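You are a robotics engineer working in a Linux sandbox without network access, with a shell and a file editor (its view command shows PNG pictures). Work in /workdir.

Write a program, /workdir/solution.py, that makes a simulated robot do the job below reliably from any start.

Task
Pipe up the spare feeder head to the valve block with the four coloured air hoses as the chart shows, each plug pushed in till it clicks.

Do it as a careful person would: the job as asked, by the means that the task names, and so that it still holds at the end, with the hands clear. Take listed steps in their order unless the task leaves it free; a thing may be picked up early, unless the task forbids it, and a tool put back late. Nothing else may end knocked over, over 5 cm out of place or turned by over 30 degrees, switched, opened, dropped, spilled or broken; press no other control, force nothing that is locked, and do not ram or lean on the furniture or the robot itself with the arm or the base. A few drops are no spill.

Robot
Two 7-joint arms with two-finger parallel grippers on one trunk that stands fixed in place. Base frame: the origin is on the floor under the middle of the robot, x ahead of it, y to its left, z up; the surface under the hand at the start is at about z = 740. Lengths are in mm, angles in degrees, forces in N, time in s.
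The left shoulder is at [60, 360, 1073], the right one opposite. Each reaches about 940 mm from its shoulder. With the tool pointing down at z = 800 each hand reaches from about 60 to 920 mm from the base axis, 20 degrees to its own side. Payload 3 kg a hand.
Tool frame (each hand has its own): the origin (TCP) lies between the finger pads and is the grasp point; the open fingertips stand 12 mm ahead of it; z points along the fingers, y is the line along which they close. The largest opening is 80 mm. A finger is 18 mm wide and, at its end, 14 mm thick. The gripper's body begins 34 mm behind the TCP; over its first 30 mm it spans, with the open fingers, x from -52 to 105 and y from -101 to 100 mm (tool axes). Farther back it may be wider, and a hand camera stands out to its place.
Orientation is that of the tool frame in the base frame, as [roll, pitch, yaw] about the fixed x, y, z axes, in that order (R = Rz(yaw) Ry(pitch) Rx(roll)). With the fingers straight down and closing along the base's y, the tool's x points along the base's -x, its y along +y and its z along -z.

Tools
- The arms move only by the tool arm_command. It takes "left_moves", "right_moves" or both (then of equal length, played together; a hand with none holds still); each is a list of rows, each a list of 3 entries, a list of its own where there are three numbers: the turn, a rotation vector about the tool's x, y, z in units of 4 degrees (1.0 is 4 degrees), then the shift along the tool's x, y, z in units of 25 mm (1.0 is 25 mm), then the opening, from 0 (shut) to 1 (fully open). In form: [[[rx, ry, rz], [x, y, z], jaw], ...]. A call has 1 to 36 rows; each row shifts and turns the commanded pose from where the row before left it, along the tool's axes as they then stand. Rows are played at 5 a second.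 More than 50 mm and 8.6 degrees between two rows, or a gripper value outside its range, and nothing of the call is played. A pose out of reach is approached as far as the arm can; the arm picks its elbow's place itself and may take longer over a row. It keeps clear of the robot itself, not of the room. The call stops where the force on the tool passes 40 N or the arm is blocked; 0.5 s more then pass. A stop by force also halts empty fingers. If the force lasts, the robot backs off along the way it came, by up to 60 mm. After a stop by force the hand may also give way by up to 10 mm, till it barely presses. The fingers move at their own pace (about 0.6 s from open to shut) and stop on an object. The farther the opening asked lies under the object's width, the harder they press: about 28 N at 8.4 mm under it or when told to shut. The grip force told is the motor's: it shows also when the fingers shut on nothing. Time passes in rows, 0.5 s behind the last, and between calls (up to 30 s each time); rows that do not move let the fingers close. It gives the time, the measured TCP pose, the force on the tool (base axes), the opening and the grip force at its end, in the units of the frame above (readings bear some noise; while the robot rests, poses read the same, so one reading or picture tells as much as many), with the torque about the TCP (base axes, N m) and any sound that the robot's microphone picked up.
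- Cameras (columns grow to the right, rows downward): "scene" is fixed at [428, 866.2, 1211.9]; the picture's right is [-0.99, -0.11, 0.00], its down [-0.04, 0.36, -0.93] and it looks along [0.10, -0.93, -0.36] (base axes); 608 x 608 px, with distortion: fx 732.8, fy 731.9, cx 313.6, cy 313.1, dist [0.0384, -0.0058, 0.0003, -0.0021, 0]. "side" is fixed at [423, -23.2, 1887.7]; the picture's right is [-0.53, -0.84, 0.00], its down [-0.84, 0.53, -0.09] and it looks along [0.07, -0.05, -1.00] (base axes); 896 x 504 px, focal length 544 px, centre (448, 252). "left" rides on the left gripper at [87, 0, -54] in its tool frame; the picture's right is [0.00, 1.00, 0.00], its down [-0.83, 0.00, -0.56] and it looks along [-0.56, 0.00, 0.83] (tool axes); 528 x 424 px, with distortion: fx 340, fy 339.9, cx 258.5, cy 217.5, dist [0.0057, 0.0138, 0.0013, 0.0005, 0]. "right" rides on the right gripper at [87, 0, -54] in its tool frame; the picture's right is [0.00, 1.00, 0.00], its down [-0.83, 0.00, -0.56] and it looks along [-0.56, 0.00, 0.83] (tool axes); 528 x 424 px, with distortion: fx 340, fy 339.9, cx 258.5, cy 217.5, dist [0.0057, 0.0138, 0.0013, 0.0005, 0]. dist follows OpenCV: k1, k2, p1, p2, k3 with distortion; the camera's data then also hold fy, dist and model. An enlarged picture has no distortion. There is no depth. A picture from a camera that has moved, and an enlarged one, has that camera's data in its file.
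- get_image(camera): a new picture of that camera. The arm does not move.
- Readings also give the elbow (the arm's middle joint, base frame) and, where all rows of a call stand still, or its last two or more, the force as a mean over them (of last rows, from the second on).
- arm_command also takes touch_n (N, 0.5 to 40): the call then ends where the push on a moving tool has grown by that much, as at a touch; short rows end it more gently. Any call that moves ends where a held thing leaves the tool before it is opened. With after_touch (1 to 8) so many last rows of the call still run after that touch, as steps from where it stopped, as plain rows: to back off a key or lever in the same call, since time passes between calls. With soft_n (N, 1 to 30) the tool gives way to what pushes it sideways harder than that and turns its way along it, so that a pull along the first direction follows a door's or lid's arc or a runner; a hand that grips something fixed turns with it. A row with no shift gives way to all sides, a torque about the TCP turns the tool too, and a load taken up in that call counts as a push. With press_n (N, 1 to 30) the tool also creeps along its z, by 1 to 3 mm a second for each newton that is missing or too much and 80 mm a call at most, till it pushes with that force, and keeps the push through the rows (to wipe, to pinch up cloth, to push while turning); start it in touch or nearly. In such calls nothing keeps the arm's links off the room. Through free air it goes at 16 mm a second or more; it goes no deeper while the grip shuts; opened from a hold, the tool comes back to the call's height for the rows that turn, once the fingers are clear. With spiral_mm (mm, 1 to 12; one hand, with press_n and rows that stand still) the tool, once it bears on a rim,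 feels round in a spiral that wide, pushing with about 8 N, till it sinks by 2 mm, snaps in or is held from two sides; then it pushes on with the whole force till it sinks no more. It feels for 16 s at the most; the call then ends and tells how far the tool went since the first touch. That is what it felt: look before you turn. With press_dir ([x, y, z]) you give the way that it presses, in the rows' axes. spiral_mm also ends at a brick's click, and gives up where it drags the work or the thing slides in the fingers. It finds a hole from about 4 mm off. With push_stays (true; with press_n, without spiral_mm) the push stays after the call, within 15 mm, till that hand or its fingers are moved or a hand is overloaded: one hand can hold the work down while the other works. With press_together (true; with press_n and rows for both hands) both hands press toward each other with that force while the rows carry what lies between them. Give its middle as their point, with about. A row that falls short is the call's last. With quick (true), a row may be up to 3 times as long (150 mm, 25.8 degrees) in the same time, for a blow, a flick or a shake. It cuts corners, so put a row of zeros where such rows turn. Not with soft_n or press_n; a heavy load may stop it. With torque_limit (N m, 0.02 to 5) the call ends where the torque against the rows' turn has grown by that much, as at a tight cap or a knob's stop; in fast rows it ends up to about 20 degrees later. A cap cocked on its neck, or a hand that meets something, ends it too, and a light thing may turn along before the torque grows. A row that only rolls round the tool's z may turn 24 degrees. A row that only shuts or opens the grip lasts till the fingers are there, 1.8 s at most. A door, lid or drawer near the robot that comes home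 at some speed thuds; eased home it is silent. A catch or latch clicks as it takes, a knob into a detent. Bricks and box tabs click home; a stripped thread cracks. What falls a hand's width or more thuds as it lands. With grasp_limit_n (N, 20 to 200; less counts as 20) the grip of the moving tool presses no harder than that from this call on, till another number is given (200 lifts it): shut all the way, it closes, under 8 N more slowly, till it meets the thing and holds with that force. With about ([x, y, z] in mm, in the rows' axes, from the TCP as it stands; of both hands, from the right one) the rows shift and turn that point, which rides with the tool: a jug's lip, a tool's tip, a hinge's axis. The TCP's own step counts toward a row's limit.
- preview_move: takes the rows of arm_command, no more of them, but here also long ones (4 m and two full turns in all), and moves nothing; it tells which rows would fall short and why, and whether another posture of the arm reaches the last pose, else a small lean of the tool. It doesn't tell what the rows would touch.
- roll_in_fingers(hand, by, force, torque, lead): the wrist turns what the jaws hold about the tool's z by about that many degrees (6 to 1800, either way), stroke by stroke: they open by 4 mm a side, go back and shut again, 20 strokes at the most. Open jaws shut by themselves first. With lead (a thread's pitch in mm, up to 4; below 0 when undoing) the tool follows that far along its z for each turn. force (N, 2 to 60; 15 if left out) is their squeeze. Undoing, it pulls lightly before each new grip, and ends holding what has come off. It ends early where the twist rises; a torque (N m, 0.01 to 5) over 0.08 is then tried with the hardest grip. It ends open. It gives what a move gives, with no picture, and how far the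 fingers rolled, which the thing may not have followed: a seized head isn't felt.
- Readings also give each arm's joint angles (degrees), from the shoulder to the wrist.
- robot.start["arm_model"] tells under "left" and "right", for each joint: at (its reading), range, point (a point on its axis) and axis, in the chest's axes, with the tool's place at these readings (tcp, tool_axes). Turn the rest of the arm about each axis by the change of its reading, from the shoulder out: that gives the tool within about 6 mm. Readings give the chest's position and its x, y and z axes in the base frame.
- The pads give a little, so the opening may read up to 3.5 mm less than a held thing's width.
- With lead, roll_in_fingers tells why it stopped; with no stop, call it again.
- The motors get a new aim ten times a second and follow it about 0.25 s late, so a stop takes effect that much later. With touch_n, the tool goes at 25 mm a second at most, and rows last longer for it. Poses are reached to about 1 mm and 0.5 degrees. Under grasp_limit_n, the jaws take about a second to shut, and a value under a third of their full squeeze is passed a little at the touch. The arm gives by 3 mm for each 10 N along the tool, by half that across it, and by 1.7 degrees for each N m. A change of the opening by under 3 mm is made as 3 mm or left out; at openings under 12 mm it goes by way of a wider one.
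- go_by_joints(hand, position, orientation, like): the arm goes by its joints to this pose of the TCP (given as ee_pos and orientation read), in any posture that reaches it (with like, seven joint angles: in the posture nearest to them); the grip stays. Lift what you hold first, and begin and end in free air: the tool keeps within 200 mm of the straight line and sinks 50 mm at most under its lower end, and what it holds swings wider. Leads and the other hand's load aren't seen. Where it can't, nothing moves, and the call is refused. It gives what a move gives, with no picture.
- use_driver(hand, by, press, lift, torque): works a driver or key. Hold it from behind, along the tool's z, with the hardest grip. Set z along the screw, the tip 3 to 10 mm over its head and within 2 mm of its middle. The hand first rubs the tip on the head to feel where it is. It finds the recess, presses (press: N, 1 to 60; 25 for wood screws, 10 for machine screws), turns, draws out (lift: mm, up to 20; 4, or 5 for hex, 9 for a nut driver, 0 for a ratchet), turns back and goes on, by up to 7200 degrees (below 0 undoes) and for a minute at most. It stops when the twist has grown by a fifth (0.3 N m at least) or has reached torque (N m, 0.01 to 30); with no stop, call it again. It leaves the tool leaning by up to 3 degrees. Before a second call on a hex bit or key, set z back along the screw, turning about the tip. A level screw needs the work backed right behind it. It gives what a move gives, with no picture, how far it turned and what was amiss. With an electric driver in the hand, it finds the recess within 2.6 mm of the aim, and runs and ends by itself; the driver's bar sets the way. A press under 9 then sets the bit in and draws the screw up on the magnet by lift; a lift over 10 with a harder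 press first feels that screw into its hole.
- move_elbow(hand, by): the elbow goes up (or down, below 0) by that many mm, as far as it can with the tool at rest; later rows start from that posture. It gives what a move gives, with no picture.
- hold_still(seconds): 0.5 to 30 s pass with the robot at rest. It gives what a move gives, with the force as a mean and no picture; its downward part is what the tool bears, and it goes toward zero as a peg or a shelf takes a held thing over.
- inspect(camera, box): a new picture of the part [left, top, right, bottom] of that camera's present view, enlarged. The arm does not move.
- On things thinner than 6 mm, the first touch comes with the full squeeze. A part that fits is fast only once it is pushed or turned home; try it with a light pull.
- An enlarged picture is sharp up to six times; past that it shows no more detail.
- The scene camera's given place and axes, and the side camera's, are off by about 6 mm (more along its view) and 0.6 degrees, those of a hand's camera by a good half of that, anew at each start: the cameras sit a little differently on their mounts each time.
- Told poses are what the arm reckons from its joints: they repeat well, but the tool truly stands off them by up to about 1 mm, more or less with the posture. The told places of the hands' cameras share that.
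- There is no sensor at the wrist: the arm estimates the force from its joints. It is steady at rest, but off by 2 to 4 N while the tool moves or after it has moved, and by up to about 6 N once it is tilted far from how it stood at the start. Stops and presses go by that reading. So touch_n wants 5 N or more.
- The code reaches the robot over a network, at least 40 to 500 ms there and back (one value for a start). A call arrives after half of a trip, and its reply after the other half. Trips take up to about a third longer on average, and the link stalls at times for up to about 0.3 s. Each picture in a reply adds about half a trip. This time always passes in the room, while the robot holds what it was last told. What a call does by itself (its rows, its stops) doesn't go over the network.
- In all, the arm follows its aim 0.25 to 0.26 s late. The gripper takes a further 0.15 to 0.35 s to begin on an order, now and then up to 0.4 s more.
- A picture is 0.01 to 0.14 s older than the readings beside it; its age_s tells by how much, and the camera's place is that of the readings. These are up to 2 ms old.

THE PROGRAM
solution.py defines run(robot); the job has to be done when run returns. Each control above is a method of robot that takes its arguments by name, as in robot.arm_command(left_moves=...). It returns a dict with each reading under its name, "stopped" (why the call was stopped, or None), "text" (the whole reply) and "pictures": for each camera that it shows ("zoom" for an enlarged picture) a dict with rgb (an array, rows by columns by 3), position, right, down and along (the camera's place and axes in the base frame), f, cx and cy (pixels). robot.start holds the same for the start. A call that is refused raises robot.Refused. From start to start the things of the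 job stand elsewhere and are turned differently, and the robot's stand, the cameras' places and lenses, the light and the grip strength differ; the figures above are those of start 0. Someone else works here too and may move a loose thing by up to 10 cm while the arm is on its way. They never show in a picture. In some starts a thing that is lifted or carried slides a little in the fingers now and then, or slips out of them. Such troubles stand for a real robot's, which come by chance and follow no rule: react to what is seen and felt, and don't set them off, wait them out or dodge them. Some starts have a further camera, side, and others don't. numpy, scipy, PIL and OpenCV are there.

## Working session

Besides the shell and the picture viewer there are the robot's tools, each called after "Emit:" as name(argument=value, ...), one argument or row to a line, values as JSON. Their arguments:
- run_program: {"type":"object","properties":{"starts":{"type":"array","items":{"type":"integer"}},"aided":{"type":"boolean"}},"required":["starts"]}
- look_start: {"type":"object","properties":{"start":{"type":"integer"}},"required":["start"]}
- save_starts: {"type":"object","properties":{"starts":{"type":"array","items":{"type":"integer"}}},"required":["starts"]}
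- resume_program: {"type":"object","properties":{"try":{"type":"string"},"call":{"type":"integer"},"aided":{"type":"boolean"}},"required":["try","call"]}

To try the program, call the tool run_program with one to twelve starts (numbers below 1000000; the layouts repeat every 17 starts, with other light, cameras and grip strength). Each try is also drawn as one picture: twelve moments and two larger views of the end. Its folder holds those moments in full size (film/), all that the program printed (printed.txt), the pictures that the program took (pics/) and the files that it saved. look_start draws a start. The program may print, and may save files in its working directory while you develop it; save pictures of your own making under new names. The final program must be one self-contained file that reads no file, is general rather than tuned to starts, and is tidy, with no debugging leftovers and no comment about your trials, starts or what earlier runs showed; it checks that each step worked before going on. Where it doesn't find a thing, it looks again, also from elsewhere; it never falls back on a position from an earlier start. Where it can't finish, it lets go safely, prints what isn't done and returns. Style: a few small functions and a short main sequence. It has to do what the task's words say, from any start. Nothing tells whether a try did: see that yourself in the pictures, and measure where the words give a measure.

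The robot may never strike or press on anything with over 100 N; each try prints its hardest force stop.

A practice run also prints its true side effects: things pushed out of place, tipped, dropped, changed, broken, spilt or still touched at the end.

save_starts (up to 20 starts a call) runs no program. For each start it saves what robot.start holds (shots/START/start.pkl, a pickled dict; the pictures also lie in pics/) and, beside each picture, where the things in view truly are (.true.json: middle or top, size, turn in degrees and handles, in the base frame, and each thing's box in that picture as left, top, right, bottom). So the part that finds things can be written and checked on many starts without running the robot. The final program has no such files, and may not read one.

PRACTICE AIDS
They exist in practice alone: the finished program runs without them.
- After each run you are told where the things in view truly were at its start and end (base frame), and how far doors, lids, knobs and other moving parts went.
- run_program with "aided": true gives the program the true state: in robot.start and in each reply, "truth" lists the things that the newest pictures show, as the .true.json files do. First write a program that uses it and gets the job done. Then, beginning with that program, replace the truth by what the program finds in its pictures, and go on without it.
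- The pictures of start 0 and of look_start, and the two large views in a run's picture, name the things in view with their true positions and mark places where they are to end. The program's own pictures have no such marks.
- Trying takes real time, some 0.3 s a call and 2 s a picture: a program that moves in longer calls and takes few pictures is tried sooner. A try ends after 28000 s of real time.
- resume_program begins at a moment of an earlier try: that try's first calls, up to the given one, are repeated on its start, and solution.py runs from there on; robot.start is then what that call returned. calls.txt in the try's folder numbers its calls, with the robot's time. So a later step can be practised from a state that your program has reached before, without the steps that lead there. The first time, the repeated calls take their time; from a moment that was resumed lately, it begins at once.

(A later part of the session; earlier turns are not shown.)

Emit:
run_program(
  starts=[0,2],
  aided=true,
)

```text
start 0: the program ran to its end; ended at 1429 s after 915 calls; force stops 6, the hardest at 55 N; side effects: none; picture: runs/017_start0/film.png
truly, at the start (base frame, mm): red air hose middle [479.0, -89.0, 743.0]; red hose plug middle [600.0, -83.0, 747.0], turned -109.0 degrees; red hose plug middle [570.0, -168.0, 747.0], turned -109.0 degrees; blue air hose middle [529.0, 296.0, 743.0]; blue hose plug middle [636.0, 241.0, 747.0], turned -139.0 degrees; blue hose plug middle [567.0, 182.0, 747.0], turned -139.0 degrees; yellow air hose middle [460.0, 48.0, 743.0]; yellow hose plug middle [579.0, 62.0, 747.0], turned -105.0 degrees; yellow hose plug middle [556.0, -25.0, 747.0], turned -105.0 degrees; green air hose middle [392.0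, -397.0, 743.0]; green hose plug middle [495.0, -333.0, 747.0], turned -80.0 degrees; green hose plug middle [510.0, -422.0, 747.0], turned -80.0 degrees
truly, at the end (base frame, mm): red air hose middle [547.0, 130.0, 757.0]; red hose plug middle [693.0, 135.0, 790.0], turned -102.0 degrees; red hose plug middle [538.0, 142.0, 748.0], turned -5.0 degrees; blue air hose middle [531.0, 154.0, 757.0]; blue hose plug middle [535.0, 312.0, 748.0], turned -25.0 degrees; blue hose plug middle [684.0, 90.0, 790.0], turned -101.0 degrees; yellow air hose middle [442.0, 186.0, 747.0]; yellow hose plug middle [515.0, 77.0, 751.0], turned 171.0 degrees; yellow hose plug middle [462.0, 126.0, 748.0], turned -111.0 degrees; green air hose middle [545.0, -79.0, 768.0]; green hose plug middle [666.0, -1.0, 790.0], turned -101.0 degrees; green hose plug middle [623.0, -202.0, 790.0], turned -103.0 degrees; hose chart middle [866.0, -222.0, 913.0], turned -117.0 degrees
Trying again: the left hand did not arrive (stopped in row 3 (left hand): the force on the tool passed its limit at 41 N (the readings are from after the stop); the commanded pose is now the measured one)
Trying again: the red plug did not go in
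Trying again: the red plug did not go in
Trying again: the red plug did not go in
Trying again: the grip closed at 14.0 mm
Trying again: the grip closed at 13.8 mm
Trying again: the grip closed at 14.0 mm
Trying again: the grip closed at 13.8 mm
Trying again: the grip closed at 13.6 mm
Trying again: the grip closed at 13.8 mm
Trying again: the grip closed at 0.0 mm
Trying again: the grip closed at 0.0 mm
Trying again: the fingers came down on something
Trying again: the blue plug did not go in
Trying again: the blue plug did not go in
Trying again: the blue plug did not go in
Trying again: the blue plug did not go in
Trying again: the green plug did not go in
Trying again: the green plug did not go in
Trying again: the right hand did not arrive (stopped in row 10 (right hand): the force on the tool passed its limit at 49 N (the readings are from after the stop); the commanded pose is now the measured one)
Trying again: there is no room to take hold of the yellow hose
Trying again: there is no room to take hold of the yellow hose
Trying again: the right hand did not arrive (stopped in row 11 (right hand): the force on the tool passed its limit at 55 N (the readings are from after the stop); the commanded pose is now the measured one)
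Trying again: the right hand did not arrive (stopped in row 2 (right hand): the force on the tool passed its limit at 54 N (the readings are from after the stop); the commanded pose is now the measured one)
Trying again: the right hand did not arrive (stopped in row 3 (right hand): the force on the tool passed its limit at 46 N (the readings are from after the stop); the commanded pose is now the measured one)
Not done: red plug, yellow plug, yellow plug, blue plug

start 2: the program ran to its end; ended at 881 s after 637 calls; force stops 0; side effects: none; picture: runs/017_start2/film.png
truly, at the start (base frame, mm): red air hose middle [479.0, 154.0, 743.0]; red hose plug middle [595.0, 184.0, 747.0], turned -98.0 degrees; red hose plug middle [585.0, 95.0, 747.0], turned -97.0 degrees; blue air hose middle [448.0, 527.0, 743.0]; blue hose plug middle [569.0, 527.0, 747.0], turned -112.0 degrees; blue hose plug middle [535.0, 444.0, 747.0], turned -112.0 degrees; yellow air hose middle [367.0, 209.0, 744.0]; yellow hose plug middle [474.0, 280.0, 747.0], turned -75.0 degrees; yellow hose plug middle [483.0, 171.0, 748.0], turned -85.0 degrees; green air hose middle [542.0, -97.0, 743.0]; green hose plug middle [659.0, -72.0, 747.0], turned -100.0 degrees; green hose plug middle [644.0, -161.0, 747.0], turned -100.0 degrees; hose chart middle [869.0, 212.0, 913.0], turned -83.0 degrees
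truly, at the end (base frame, mm): red air hose middle [538.0, 188.0, 772.0]; red hose plug middle [587.0, 350.0, 790.0], turned -78.0 degrees; red hose plug middle [646.0, 58.0, 790.0], turned -79.0 degrees; blue air hose middle [515.0, 183.0, 774.0]; blue hose plug middle [596.0, 305.0, 790.0], turned -78.0 degrees; blue hose plug middle [636.0, 103.0, 790.0], turned -79.0 degrees; yellow air hose middle [554.0, 97.0, 774.0]; yellow hose plug middle [605.0, 260.0, 790.0], turned -77.0 degrees; yellow hose plug middle [664.0, -32.0, 790.0], turned -79.0 degrees; green air hose middle [457.0, 149.0, 757.0]; green hose plug middle [614.0, 215.0, 790.0], turned -78.0 degrees; green hose plug middle [449.0, -15.0, 748.0], turned -149.0 degrees
Trying again: there is no room to take hold of the yellow hose
Trying again: the green plug did not go in
Trying again: the green plug did not go in
Trying again: the green plug did not go in
Trying again: the green plug did not go in
Trying again: the green plug did not go in
Trying again: there is no room to take hold of the yellow hose
Trying again: there is no room to take hold of the green hose
Trying again: there is no room to take hold of the green hose
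Trying again: there is no room to take hold of the yellow hose
Trying again: there is no room to take hold of the green hose
Trying again: there is no room to take hold of the green hose
Trying again: there is no room to take hold of the green hose
Trying again: there is no room to take hold of the green hose
Trying again: there is no room to take hold of the green hose
Trying again: there is no room to take hold of the green hose
Trying again: there is no room to take hold of the green hose
Trying again: there is no room to take hold of the green hose
Trying again: there is no room to take hold of the green hose
Trying again: there is no room to take hold of the yellow hose
Trying again: there is no room to take hold of the green hose
Trying again: there is no room to take hold of the green hose
Trying again: there is no room to take hold of the green hose
Trying again: there is no room to take hold of the green hose
Trying again: there is no room to take hold of the green hose
Trying again: there is no room to take hold of the green hose
Trying again: there is no room to take hold of the yellow hose
Trying again: there is no room to take hold of the green hose
Trying again: there is no room to take hold of the green hose
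Trying again: there is no room to take hold of the yellow hose
Trying again: there is no room to take hold of the green hose
Trying again: there is no room to take hold of the green hose
Trying again: there is no room to take hold of the yellow hose
Not done: green plug
```

```bash
cd /workdir && wc -l src/*.py wrap.py && cat src/a_head.py src/b_view.py src/c_blocks.py src/d_arm.py
```

```text
   49 src/a_head.py
   65 src/b_view.py
   68 src/c_blocks.py
  101 src/d_arm.py
   70 src/e_find.py
   30 src/f_chart.py
   49 src/g_plugs.py
  126 src/h_survey.py
   76 src/i_plan.py
  154 src/j_moves.py
   69 src/k_main.py
   43 wrap.py
  900 total
"""Pipe the spare feeder head to the valve block with the four air hoses, as the chart shows.

Lengths are in mm, angles in degrees, forces in N; places are in the robot's base frame.
"""
import collections
import itertools

import cv2
import numpy as np
from scipy import ndimage
from scipy.optimize import least_squares
from scipy.sparse import csgraph
from scipy.spatial.distance import cdist
from scipy.spatial.transform import Rotation

HANDS = ("left", "right")
UP = np.array([0.0, 0.0, 1.0])
HUES = {"red": 2.0, "yellow": 47.0, "green": 137.0, "blue": 221.0}
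LEAST_SATURATION = {"red": 0.36, "yellow": 0.44, "green": 0.27, "blue": 0.36}

BENCH_Z, BENCH_DEPTH, BENCH_HALF = 740.0, 295, 560
SOCKET_Z, SOCKET_PITCH, RING_RADIUS = 790.0, 46.0, 9.2
BLOCKS_HALF, BESIDE_BLOCKS = 262, 40    # the blocks' half width with their feet; free depth beside them
SLEEVE_RADIUS, SLEEVE_HALF, FERRULE_RADIUS, PIN_LENGTH = 7.5, 12.1, 5.5, 15.0
WIDE_OPEN, AJAR = 80.0, 27.0
GRIP_LEAN, GRIP_BACK, GRIP_UP, CARRY_Z = 20.0, 7.0, 8.0, 825.0


def heading(yaw, pitch=0.0):
    yaw, pitch = np.radians([yaw, pitch])
    return np.array([np.cos(yaw) * np.cos(pitch), np.sin(yaw) * np.cos(pitch), np.sin(pitch)])


def yaw_of(vector):
    return np.degrees(np.arctan2(vector[1], vector[0]))


def wrap(angle):
    return (angle + 180.0) % 360.0 - 180.0


def unit(vector):
    return vector / np.linalg.norm(vector, axis=-1, keepdims=True)


def tool_axes(yaw, lean):
    """Tool orientation with the fingers down, leaning towards the heading yaw, the camera behind them."""
    return Rotation.from_euler("yz", [-lean, yaw], degrees=True).as_matrix() @ np.diag([-1.0, 1.0, -1.0])


# ---------------------------------------------------------------- pictures

class View:
    """A picture with its camera's geometry."""

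    def __init__(self, picture, gains=1.0):
        self.rgb = picture["rgb"].astype(np.float32) / np.float32(gains)
        self.size = np.array(self.rgb.shape[1::-1])
        self.matrix = np.array([[picture["f"], 0, picture["cx"]],
                                [0, picture.get("fy", picture["f"]), picture["cy"]], [0, 0, 1.0]])
        self.dist = np.array(picture.get("dist", np.zeros(5)), float)
        self.told = np.array(picture["position"], float), np.array([picture[k] for k in ("right", "down", "along")])
        self.origin, self.axes = self.told

    def mounted(self, error):
        """Allow for the camera's error on its mount: a shift and a turn in its own axes."""
        origin, axes = self.told
        self.origin = origin + error[:3] @ axes
        self.axes = Rotation.from_rotvec(error[3:], degrees=True).as_matrix() @ axes
        return self

    def rays(self, pixels):
        flat = cv2.undistortPoints(np.array(pixels, float).reshape(-1, 1, 2), self.matrix, self.dist)[:, 0]
        return unit(np.c_[flat, np.ones(len(flat))] @ self.axes)

    def on_plane(self, pixels, point, normal=UP):
        rays = self.rays(pixels)
        return self.origin + rays * ((point - self.origin) @ normal / (rays @ normal))[:, None]

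    def project(self, points):
        local = (np.asarray(points, float) - self.origin) @ self.axes.T
        flat = np.clip(local[..., :2] / np.maximum(local[..., 2:], 1e-3), -2, 2)
        x, y = flat[..., 0], flat[..., 1]
        k1, k2, p1, p2, _ = self.dist
        r2 = x * x + y * y
        radial = 1 + k1 * r2 + k2 * r2 * r2
        bent = np.stack([x * radial + 2 * p1 * x * y + p2 * (r2 + 2 * x * x),
                         y * radial + 2 * p2 * x * y + p1 * (r2 + 2 * y * y)], -1)
        return bent * np.diag(self.matrix)[:2] + self.matrix[:2, 2]

    def scale(self, point):
        """Pixels to a millimetre at a point."""
        return self.matrix[0, 0] / ((point - self.origin) @ self.axes[2])

    def sample(self, image, points):
        """The image's values where a grid of points appears in it; zero outside."""
        pixels = self.project(points).astype(np.float32)
        return cv2.remap(image, pixels[..., 0], pixels[..., 1], cv2.INTER_LINEAR)

    def warmth(self):
        return np.log((self.rgb[..., 0] + 8) / (self.rgb[..., 2] + 8))

    def colour_mask(self, colour):
        hue, saturation, value = cv2.split(cv2.cvtColor(cv2.blur(self.rgb, (2, 2)) / 255, cv2.COLOR_RGB2HSV))
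        return (np.abs(wrap(hue - HUES[colour])) < 16) & (saturation > LEAST_SATURATION[colour]) & (value > 0.08)


def colour_cast(picture):
    """The camera's gains for red, green and blue, from the grey things that fill most of a picture."""
    rgb = picture["rgb"].reshape(-1, 3) + 1.0
    ratio = rgb / rgb.mean(1, keepdims=True)
    grey = (np.abs(ratio - np.median(ratio, 0)).max(1) < 0.08) & (rgb.mean(1) > 40)
    return np.median(ratio[grey], 0)


# ---------------------------------------------------------------- the two blocks

class Block:
    """A box with four sockets in its front face, numbered from the left; yaw is the way into them."""

    def __init__(self, middle, yaw):
        self.middle, self.yaw = np.array(middle, float), float(yaw)
        self.inward, self.leftward = heading(yaw), heading(yaw + 90)

    def socket(self, index):
        return self.middle + (1.5 - index) * SOCKET_PITCH * self.leftward

    def local(self, points):
        """How far points lie inward and leftward of the middle."""
        return (points - self.middle) @ np.array([self.inward, self.leftward]).T

    def at(self, inward, leftward, z):
        return (self.middle + np.multiply.outer(inward, self.inward) + np.multiply.outer(leftward, self.leftward)
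                + (z - self.middle[2]) * UP)


def ring_spots(view):
    """Places, at the sockets' height, of small brass blobs with a dark middle."""
    warmth = view.warmth()
    scale = view.matrix[0, 0] / 340
    fine = ndimage.gaussian_filter(warmth, 0.7 * scale)
    blobs = ndimage.gaussian_filter(warmth, 2.5 * scale) - ndimage.gaussian_filter(warmth, 9 * scale)
    labels, _ = ndimage.label(ndimage.binary_fill_holes(blobs > 0.07))
    spots = []
    for label, box in enumerate(ndimage.find_objects(labels), 1):
        rows, cols = np.nonzero(labels[box] == label)
        rows, cols = rows + box[0].start, cols + box[1].start
        place = view.on_plane([cols.mean(), rows.mean()], SOCKET_Z * UP)[0]
        radius = RING_RADIUS * view.matrix[0, 0] / np.linalg.norm(place - view.origin)
        hollow = fine[round(rows.mean()), round(cols.mean())] < 0.85 * np.percentile(fine[rows, cols], 85)
        if hollow and 0.3 < len(rows) / (np.pi * radius ** 2) < 2.2:
            spots.append(place)
    return spots


def socket_rows(view):
    """The blocks of which a picture shows all four sockets, each with how blue its face is."""
    spots = np.array(ring_spots(view))
    found = []
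    for a, b in itertools.permutations(spots, 2):
        block = Block((a + b) / 2, yaw_of(a - b) - 90)
        sockets = np.array([block.socket(i) for i in range(4)])
        misses = np.linalg.norm(sockets[:, None] - spots, axis=2).min(1)
        if abs(block.yaw) < 70 and misses.max() < 5:
            face = view.sample(view.warmth(), ((sockets[1:] + sockets[:-1]) / 2)[None])
            found.append((block, -float(np.median(face))))
    return found


def ring_pixel(view, block, index, reach=12.0):
    """Where the picture shows the middle of a socket's ring near its expected place, or None."""
    step, half = 0.25, RING_RADIUS + 3
    offsets = np.arange(-half - reach, half + reach + step / 2, step)
    grid = block.socket(index) + offsets[None, :, None] * block.leftward + offsets[:, None, None] * UP
    patch = view.sample(view.warmth(), grid)
    radius = np.hypot(*np.meshgrid(*[np.arange(-half, half + step / 2, step)] * 2))
    ring = ndimage.gaussian_filter(((radius > 5.3) & (radius < RING_RADIUS)).astype(np.float32), 3)
    _, score, _, (col, row) = cv2.minMaxLoc(cv2.matchTemplate(patch, ring, cv2.TM_CCOEFF_NORMED))
    if score < 0.65:
        return None
    return view.project(grid[row + len(ring) // 2, col + len(ring) // 2])


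# ---------------------------------------------------------------- the arms

class Trouble(Exception):
    """A step did not work out."""


class Pose:
    """A place of the TCP, with the hand's yaw and lean as in tool_axes."""

    def __init__(self, place, yaw, lean):
        self.place, self.yaw, self.lean = np.array(place, float), float(yaw), float(lean)
        self.axes = tool_axes(yaw, lean)

    def shifted(self, by):
        return Pose(self.place + by, self.yaw, self.lean)

    def at_height(self, z):
        return self.shifted((z - self.place[2]) * UP)

    def steps_to(self, goal, step, turn=7.0):
        swing = np.hypot(goal.yaw - self.yaw, goal.lean - self.lean)
        count = int(np.ceil(max(np.linalg.norm(goal.place - self.place) / step, swing / turn, 1)))
        return [Pose(self.place + k * (goal.place - self.place), self.yaw + k * (goal.yaw - self.yaw),
                     self.lean + k * (goal.lean - self.lean)) for k in np.arange(1, count + 1) / count]


class Arm:
    """One arm with its gripper and camera; aim is the pose that it was last told."""

    def __init__(self, robot, hand):
        self.robot, self.hand, self.side = robot, hand, 1 if hand == "left" else -1
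        self.gains, self.mount = colour_cast(robot.start["pictures"][hand]), np.zeros(6)
        self.aim, self.gap = Pose(np.zeros(3), 0, 0), WIDE_OPEN
        self.note(robot.start)
        self.aim = self.pose

    def note(self, reply):
        axes = Rotation.from_euler("xyz", reply[self.hand + "_orientation"], degrees=True).as_matrix()
        yaw = self.aim.yaw + wrap(yaw_of(axes[:, 1]) - 90 - self.aim.yaw)
        self.pose = Pose(reply[self.hand + "_ee_pos"], yaw, np.degrees(np.arctan2(-axes[2, 0], -axes[2, 2])))
        self.pose.axes = axes
        self.force = np.array(reply.get(self.hand + "_mean force", reply[self.hand + "_contact_force"]), float)
        self.opening, self.stopped = reply[self.hand + "_opening"], reply["stopped"]
        self.clicked = any(line.startswith("heard") and "snap" in line for line in reply["text"].splitlines())

    def path(self, goals, step, turn=7.0):
        poses = [self.aim]
        for goal in goals:
            poses += poses[-1].steps_to(goal, step, turn)
        return poses

    def rows(self, poses):
        return [[(Rotation.from_matrix(a.axes.T @ b.axes).as_rotvec(degrees=True) / 4).tolist(),
                 ((b.place - a.place) @ a.axes / 25).tolist(), self.gap / WIDE_OPEN] for a, b in zip(poses, poses[1:])]

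    def move(self, *goals, step=40.0, rest=0, **options):
        """Go through the goals, then stand still for some rows; False if the move was stopped."""
        poses = self.path(goals, step)
        poses += poses[-1:] * rest
        for first in range(0, len(poses) - 1, 36):
            part = poses[first:first + 37]
            self.note(self.robot.arm_command(**{self.hand + "_moves": self.rows(part)}, **options))
            self.aim = self.pose if self.stopped else part[-1]
            if self.stopped:
                return False
        return True

    def go(self, *goals, **options):
        """Move through free air; wait for an arm that lags, and make up for one that has ended beside its aim."""
        self.move(*goals, **options)
        for wait in (True, False):
            if not self.stopped and np.linalg.norm(self.pose.place - goals[-1].place) > 3:
                self.aim = self.aim if wait else self.pose
                self.move(goals[-1], step=10, rest=5)
        if self.stopped or np.linalg.norm(self.pose.place - goals[-1].place) > 4:
            self.aim = self.pose
            raise Trouble(f"the {self.hand} hand did not arrive ({self.stopped or 'out of reach'})")

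    def set_gap(self, gap):
        self.gap = gap
        self.move(rest=2)

    def reaches(self, *goals):
        poses = self.path(goals, 400.0, 45.0)
        try:
            return "fall short" not in self.robot.preview_move(**{self.hand + "_moves": self.rows(poses)})["text"]
        except self.robot.Refused:
            return False

    def look(self):
        return View(self.robot.get_image(camera=self.hand)["pictures"][self.hand], self.gains).mounted(self.mount)

    def look_closely(self, view, point, width):
        """An enlarged picture, about width mm wide, of the place where the present view shows a point."""
        half = width / 2 * view.scale(point) * view.size / view.size[0]
        half = np.minimum(half, view.size / 2)
        middle = np.clip(view.project(point), half, view.size - half)
        box = np.r_[middle - half, middle + half].round().astype(int).tolist()
        return View(self.robot.inspect(camera=self.hand, box=box)["pictures"]["zoom"], self.gains).mounted(self.mount)
```

```bash
cd /workdir && cat src/e_find.py src/f_chart.py src/g_plugs.py
```

```text
# ---------------------------------------------------------------- finding the blocks

def find_blocks(arms):
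    """Look over the bench until both blocks have been seen: the valve block and the blue-grey feeder head."""
    found = {}
    for x, y, yaw in ((450, 190, -10), (400, 230, 15), (400, 190, -35), (520, 190, -10)):
        for arm in arms:
            arm.go(Pose([x, arm.side * y, 1010], arm.side * yaw, 12), rest=1)
            for block, blueness in socket_rows(arm.look()):
                found.setdefault(blueness > 0.115, block)
        if len(found) == 2:
            return found[False], found[True]
    raise Trouble("the valve block and the feeder head were not both found")


def bench_frame(blocks):
    """A frame midway between the blocks' faces, at the bench's top."""
    middle = (blocks[0].middle + blocks[1].middle) / 2
    return Block([middle[0], middle[1], BENCH_Z], (blocks[0].yaw + blocks[1].yaw) / 2)


def rest_pose(arm, bench):
    return Pose(bench.at(-200, arm.side * 480, 1110), bench.yaw, -10)


def measure_blocks(arms, blocks):
    """Look at the sockets from several sides; fit the blocks' places and the cameras' mounts to these views."""
    bench, sightings = bench_frame(blocks), []
    for arm in arms:
        arm.go(rest_pose(arm, bench))
    for number, arm in enumerate(arms):
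        near, far = sorted(blocks, key=lambda block: -arm.side * bench.local(block.middle)[1])
        for block, swing, lean, back, z in ((near, 35, 5, 70, 930), (near, -35, 25, 110, 885), (near, 0, 20, 60, 885),
                                            (far, 0, 20, 90, 885), (bench, 0, -10, 50, 1000)):
            yaw = block.yaw + arm.side * swing
            pose = Pose(block.middle - back * heading(yaw) - 30 * abs(swing) / 35 * block.inward, yaw, lean).at_height(z)
            if arm.reaches(pose):
                arm.go(pose, rest=2)
                view = arm.look()
                for which, index in itertools.product(range(2), range(4)):
                    pixel = ring_pixel(view, blocks[which], index)
                    if pixel is not None:
                        sightings.append((number, view, which, index, pixel))
        arm.go(rest_pose(arm, bench))
    return fit_blocks(arms, blocks, sightings)


def fit_blocks(arms, blocks, sightings):
    def unpack(x):
        return [Block(x[i:i + 3], x[i + 3]) for i in (0, 4)], x[8:].reshape(2, 6)

    def misses(x):
        fitted, mounts = unpack(x)
        out = [mounts / [4, 4, 4, 0.4, 0.4, 0.4] * 0.5, (x[[2, 6]] - SOCKET_Z) * 0.5]
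        for number, view, which, index, pixel in sightings:
            view.mounted(mounts[number])
            out.append(np.cross(fitted[which].socket(index) - view.origin, view.rays(pixel)[0]) / 2)
        return np.concatenate([np.ravel(part) for part in out])

    seen = [(number, which) for number, _, which, _, _ in sightings]
    if any(sum(pair[axis] == value for pair in seen) < 8 for axis in (0, 1) for value in (0, 1)):
        raise Trouble("too few sockets were seen")
    start = np.r_[blocks[0].middle, blocks[0].yaw, blocks[1].middle, blocks[1].yaw, np.zeros(12)]
    fit = least_squares(misses, start, loss="soft_l1", f_scale=0.5)
    fitted, mounts = unpack(fit.x)
    for arm, mount in zip(arms, mounts):
        arm.mount = mount
    return fitted


# ---------------------------------------------------------------- the chart

def chart_dots(view):
    """The colours of the chart's row of eight dots, from the left, or None."""
    spots = []
    for colour in HUES:
        depth = ndimage.distance_transform_edt(view.colour_mask(colour))
        labels, count = ndimage.label(depth > 2.9)
        spots += [(colour, np.array(spot)) for spot in ndimage.center_of_mass(depth, labels, range(1, count + 1))]
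    for (_, a), (_, b) in itertools.combinations(spots, 2):
        along = unit(b - a)
        row = [(-spot[1], colour) for colour, spot in spots if abs((spot - a) @ [along[1], -along[0]]) < 3]
        colours = [colour for _, colour in sorted(row)]
        if abs(along[1]) > 0.8 and sorted(colours[:4]) == sorted(colours[4:]) == sorted(HUES):
            return colours
    return None


def read_chart(arms, bench):
    """For each colour, the numbers of its sockets on the valve block and on the feeder head."""
    for (leftward, lean), arm in itertools.product(((0, 42), (90, 35), (-110, 35)), arms):
        pose = Pose(bench.at(-170, leftward, 1030), bench.yaw, lean)
        if arm.reaches(pose):
            arm.go(pose, rest=2)
            colours = chart_dots(arm.look())
            arm.go(rest_pose(arm, bench))
            if colours:
                return {colour: (colours[:4].index(colour), colours[4:].index(colour)) for colour in HUES}
    raise Trouble("the chart could not be read")

# ---------------------------------------------------------------- plugs and hoses

class Plug:
    """A plug, by the middle of its coloured sleeve and the way that its pin points."""

    def __init__(self, colour, middle, yaw, pitch=0.0):
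        self.colour, self.middle, self.yaw, self.pitch = colour, np.array(middle, float), float(yaw), float(pitch)
        self.axis, self.side = heading(yaw, pitch), heading(yaw + 90)
        self.top = np.cross(self.axis, self.side)

    def varied(self, along=0.0, aside=0.0, up=0.0, yaw=0.0, pitch=0.0):
        middle = self.middle + along * self.axis + aside * self.side + up * self.top
        return Plug(self.colour, middle, self.yaw + yaw, self.pitch + pitch)

    def local(self, points):
        return (points - self.middle) @ np.array([self.axis, self.side, self.top]).T

    def grip(self):
        """The hand's pose for holding the plug."""
        return Pose(self.varied(-GRIP_BACK, up=GRIP_UP).middle, self.yaw, GRIP_LEAN + self.pitch)

    def edges(self):
        """Points on the edges of the sleeve's colour as seen from behind and above: front rim, ferrule, sides."""
        arc = np.array([heading(angle)[:2] for angle in range(-50, 51, 10)]) @ np.array([self.top, self.side])
        line = np.multiply.outer(np.linspace(-0.8, 0.8, 6), SLEEVE_HALF * self.axis)
        return self.middle + np.r_[SLEEVE_RADIUS * arc + SLEEVE_HALF * self.axis,
                                   FERRULE_RADIUS * arc - SLEEVE_HALF * self.axis,
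                                   line + SLEEVE_RADIUS * self.side, line - SLEEVE_RADIUS * self.side]


def edge_distance(view, colour):
    """For each pixel, how far it lies outside the patches of a colour; below zero inside."""
    mask = cv2.medianBlur(view.colour_mask(colour).astype(np.uint8), 5)
    outside, inside = (cv2.distanceTransform(part, cv2.DIST_L2, cv2.DIST_MASK_PRECISE) for part in (1 - mask, mask))
    return ndimage.gaussian_filter(np.minimum(outside, 200) - inside, 1.5, output=float)


def fit_plug(guess, views, spread):
    """The plug near a guess that best suits some close views, and its misfit in mm."""
    distances = [edge_distance(view, guess.colour) for view in views]

    def misses(by):
        plug = guess.varied(*by)
        return np.concatenate([ndimage.map_coordinates(distance, view.project(plug.edges()).T[::-1], order=1, mode="nearest")
                               / view.scale(plug.middle) for view, distance in zip(views, distances)] + [by / spread / 2])

    fit = least_squares(misses, np.zeros(5), loss="soft_l1", f_scale=0.3)
    return guess.varied(*fit.x), np.percentile(np.abs(fit.fun[:-5]), 80)
```

```bash
cd /workdir && cat src/h_survey.py src/i_plan.py
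```

```text
# ---------------------------------------------------------------- the state of the bench

def longest_line(points, at_edge):
    """The longest line through scattered points, 1 mm a step; it leaps gaps, by choice those along the bench's edge."""
    tree = csgraph.minimum_spanning_tree(cdist(points, points) * np.where(np.outer(at_edge, at_edge), 0.08, 1))
    first = csgraph.dijkstra(tree, False, 0).argmax()
    lengths, before = csgraph.dijkstra(tree, False, first, return_predecessors=True)
    chain = [lengths.argmax()]
    while chain[-1] != first:
        chain.append(before[chain[-1]])
    line = points[chain]
    for blur in (4.0, 0.5):
        run = np.r_[0, np.cumsum(np.linalg.norm(np.diff(line, axis=0), axis=1))]
        line = np.array([np.interp(np.arange(0, run[-1]), run, values) for values in line.T]).T
        line = ndimage.gaussian_filter1d(line, blur, axis=0, mode="nearest")
    return line


class Map:
    """Where each colour shows on the bench before and beside the blocks, in cells of 1 mm."""

    def __init__(self, views, bench):
        inward, leftward = np.mgrid[-BENCH_DEPTH:BESIDE_BLOCKS, -BENCH_HALF:BENCH_HALF]
        self.bench, self.places, self.masks = bench, bench.at(inward, leftward, BENCH_Z + 5), {}
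        for colour in HUES:
            left, right = (view.sample(view.colour_mask(colour).astype(np.float32), self.places) for view in views)
            mask = (np.where(leftward > 0, left, right) > 0.5) & ((inward < 0) | (abs(leftward) > BLOCKS_HALF))
            labels, _ = ndimage.label(mask)
            self.masks[colour] = mask & (np.bincount(labels.ravel())[labels] > 25)

    def cells(self, *colours):
        return np.concatenate([np.zeros((0, 3))] + [self.places[self.masks[colour]] for colour in colours])

    def line(self, colour):
        """The middle line of a hose from end to end, anticlockwise; None if too little of it shows."""
        rows, cols = np.nonzero(self.masks[colour])
        if len(rows) < 200:
            return None
        squares = np.unique(np.c_[rows, cols] // 5, axis=0, return_inverse=True)[1].ravel()
        cells = self.cells(colour)
        near = cdist(cells[np.unique(squares, return_index=True)[1]], cells) < 7
        points = np.unique(near @ cells / near.sum(1)[:, None], axis=0)
        line = longest_line(points, self.bench.local(points)[:, 0] < 8 - BENCH_DEPTH)
        return line if np.cross(line - line[0], np.gradient(line, axis=0))[:, 2].sum() > 0 else line[::-1]

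    def plug(self, colour, line):
        """The plug that lies in plain view at the start of a hose's line, or None."""
        depth = ndimage.distance_transform_edt(self.masks[colour])
        labels, _ = ndimage.label(depth > 4)
        for label in np.unique(labels[depth > 5.9]):
            core = self.places[labels == label]
            middle, (_, spread, axes) = core.mean(0), np.linalg.svd(core - core.mean(0), full_matrices=False)
            way = axes[0] * np.sign(axes[0] @ (middle - line[:50][-1]))
            if 70 < len(core) < 330 and spread[0] > 1.3 * spread[1] and np.linalg.norm(middle - line[0]) < 20:
                return Plug(colour, [middle[0], middle[1], BENCH_Z + SLEEVE_RADIUS], yaw_of(way))
        return None


class End:
    """One end of a hose. home is its plug as it sits when clicked in; the rest is what the last survey showed."""

    def __init__(self, colour, block, index, bench):
        self.colour, self.block, self.index = colour, block, index
        self.home = Plug(colour, block.socket(index) - SLEEVE_HALF * block.inward, block.yaw)
        self.leftward = bench.local(self.home.middle)[1]
        self.side = int(np.sign(self.leftward))
        self.mate = self.plug = self.line = None
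        self.in_socket = self.done = False

    def check_socket(self, view):
        fits = [fit_plug(self.home.varied(-back), [view], np.array([10, 0.5, 0.5, 2, 2])) for back in (0, 8)]
        plug, misfit = min(fits, key=lambda fit: fit[1])
        along, aside, _ = self.home.local(plug.middle)
        self.in_socket = misfit < 1.0 and abs(aside) < 3 and -PIN_LENGTH < along < 3
        self.done = self.in_socket and along > -1.5
        self.plug = self.home.varied(along) if self.in_socket else None
        LOG('   socket', self.colour, self.side, round(along, 1), round(aside, 1), round(misfit, 2)) if misfit < 2 else 0

    def trace(self, bench_map):
        """Find this end on the bench: the end away from a mate in its socket, else the one on its own side."""
        self.line = bench_map.line(self.colour)
        if self.line is None or self.in_socket:
            return
        if self.mate.in_socket:
            flip = np.linalg.norm(self.line[[0, -1]] - self.mate.home.middle, axis=1).argmax()
        else:
            flip = self.side < 0
        self.line = self.line[::-1] if flip else self.line
        self.plug = bench_map.plug(self.colour, self.line)


class Site:
    """The arms, the blocks and the eight hose ends."""

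    def __init__(self, arms, blocks, chart):
        self.arms, self.blocks, self.bench, self.map, self.ends = arms, blocks, bench_frame(blocks), None, []
        for colour, indices in chart.items():
            first, second = (End(colour, block, index, self.bench) for block, index in zip(blocks, indices))
            first.mate, second.mate = second, first
            self.ends += [first, second]

    def survey(self):
        """Look down with both hands: which plugs are home, and where do the others lie?"""
        for arm in sorted(self.arms, key=lambda arm: arm.side * self.bench.local(arm.pose.place)[1]):
            arm.gap = WIDE_OPEN
            arm.go(Pose(self.bench.at(-110, arm.side * 220, 1110), self.bench.yaw, -25), rest=2)
        views = [arm.look() for arm in self.arms]
        for arm, view in zip(self.arms, views):
            ends = [end for end in self.ends if end.side == arm.side]
            close = arm.look_closely(view, ends[0].block.middle - 20 * self.bench.inward, 200)
            for end in ends:
                end.check_socket(close)
        self.map = Map(views, self.bench)
        for end in self.ends:
            end.trace(self.map)

    def arm_for(self, *poses):
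        """The arm that reaches all these poses, by choice the nearer one; None if neither does."""
        leftward = np.mean([self.bench.local(pose.place)[1] for pose in poses])
        return next((arm for arm in sorted(self.arms, key=lambda arm: -arm.side * leftward) if arm.reaches(*poses)), None)

    def make_room(self, arm):
        for other in self.arms:
            if other is not arm:
                other.go(rest_pose(other, self.bench))

# ---------------------------------------------------------------- room for the hand

def corners(xs, ys, zs):
    return np.array(list(itertools.product(xs, ys, zs)), float)


HAND_HULL = np.r_[corners((-10, 10), (-28, 28), (12,)), corners((-10, 10), (-40, 40), (-20,)),
                  corners((-30, 0, 30), np.linspace(-102, 102, 15), (-34, -110)),
                  corners((-52,), (-16, 16), (-43, -110)), corners((91, 106), (-15, 15), (-44, -60))]


def gaps(points, others):
    """For each point, the level distance to the nearest of the others."""
    return cdist(np.atleast_2d(points)[:, :2], others[:, :2]).min(1, initial=1000.0)


def hand_fits(site, pose):
    """Whether the hand can come down to a pose clear of the blocks, the chart and the plugs in their sockets."""
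    hull = pose.place + HAND_HULL @ pose.axes.T
    inward, leftward = site.bench.local(hull).T
    plugs = [end.home.varied(-back).middle for end in site.ends if end.in_socket for back in (0, 15, 30)]
    return (np.all(inward < np.where(abs(leftward) < BLOCKS_HALF, -6, BESIDE_BLOCKS))
            and gaps(hull[hull[:, 2] < SOCKET_Z + 20], np.reshape(plugs, (-1, 3))).min() > 18)


def fingers_fit(site, colour, pose):
    """Whether the fingers would come down on the bare bench, with nothing but this hose between them."""
    def under(cells):
        along, aside = np.abs((cells - pose.place) @ np.array([heading(pose.yaw), heading(pose.yaw + 90)]).T).T
        return aside[(along < 14) & (aside < AJAR / 2 + 17)]

    return not len(under(site.map.cells(*set(HUES) - {colour}))) and np.sum(under(site.map.cells(colour)) > 12) < 10


def covered(site, end, colours):
    """The places along an end's hose, in mm from its tip, where hoses of these colours lie over it."""
    return np.nonzero(gaps(end.line, site.map.cells(*colours)) < 0.9)[0]


def piped(site):
    return {end.colour for end in site.ends if end.in_socket and end.mate.in_socket}


def under_span(site, end, points):
    """Whether points lie where an end's hose hangs once both its plugs are in."""
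    inward, leftward = site.bench.local(points).T
    low, high = sorted((end.leftward, end.mate.leftward))
    return (inward > -150) & (leftward > low - 20) & (leftward < high + 20)


def free_places(site, end, spans):
    """Places on the bench for a loose plug, clear of other things and of the spans of these ends, nearest first."""
    inward, leftward = site.bench.local(end.line[12])
    places = site.bench.at(*corners(range(-230, -80, 10), leftward + np.arange(-200, 201, 10), (0,)).T[:2], BENCH_Z)
    others = np.r_[site.map.cells(*set(HUES) - {end.colour})[::3], end.line[-60:]]
    room = np.min([gaps(places - back * site.bench.inward, others) for back in (-15, 10, 35, 60)], axis=0)
    cost = np.linalg.norm(places - end.line[12], axis=1) + 20 * np.maximum(42 - room, 0)
    cost += 1000 * (np.linalg.norm(places - end.line[12], axis=1) < 25)
    cost += 1000 * (np.linalg.norm(places - end.line[-1], axis=1) > 290)
    cost += 1000 * (end.side * site.bench.local(places)[:, 1] < end.side * site.bench.local(end.line[-12])[1] + 45)
    cost += 1000 * (abs(site.bench.local(places)[:, 1]) > BENCH_HALF - 90)
    for span in spans:
        cost += 1000 * under_span(site, span, places + 25 * site.bench.inward)
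    return places[np.argsort(cost)]


def in_the_way(site, end):
    """Loose ends of other hoses that lie over this hose, or where it is going to hang."""
    found = []
    for other in site.ends:
        if other.colour != end.colour and not other.in_socket and other.line is not None:
            crossings = end.line[covered(site, end, [other.colour])]
            if under_span(site, end, other.line[12]) or gaps(other.line[:len(other.line) // 2], crossings).min() < 5:
                found.append(other)
    return found
```

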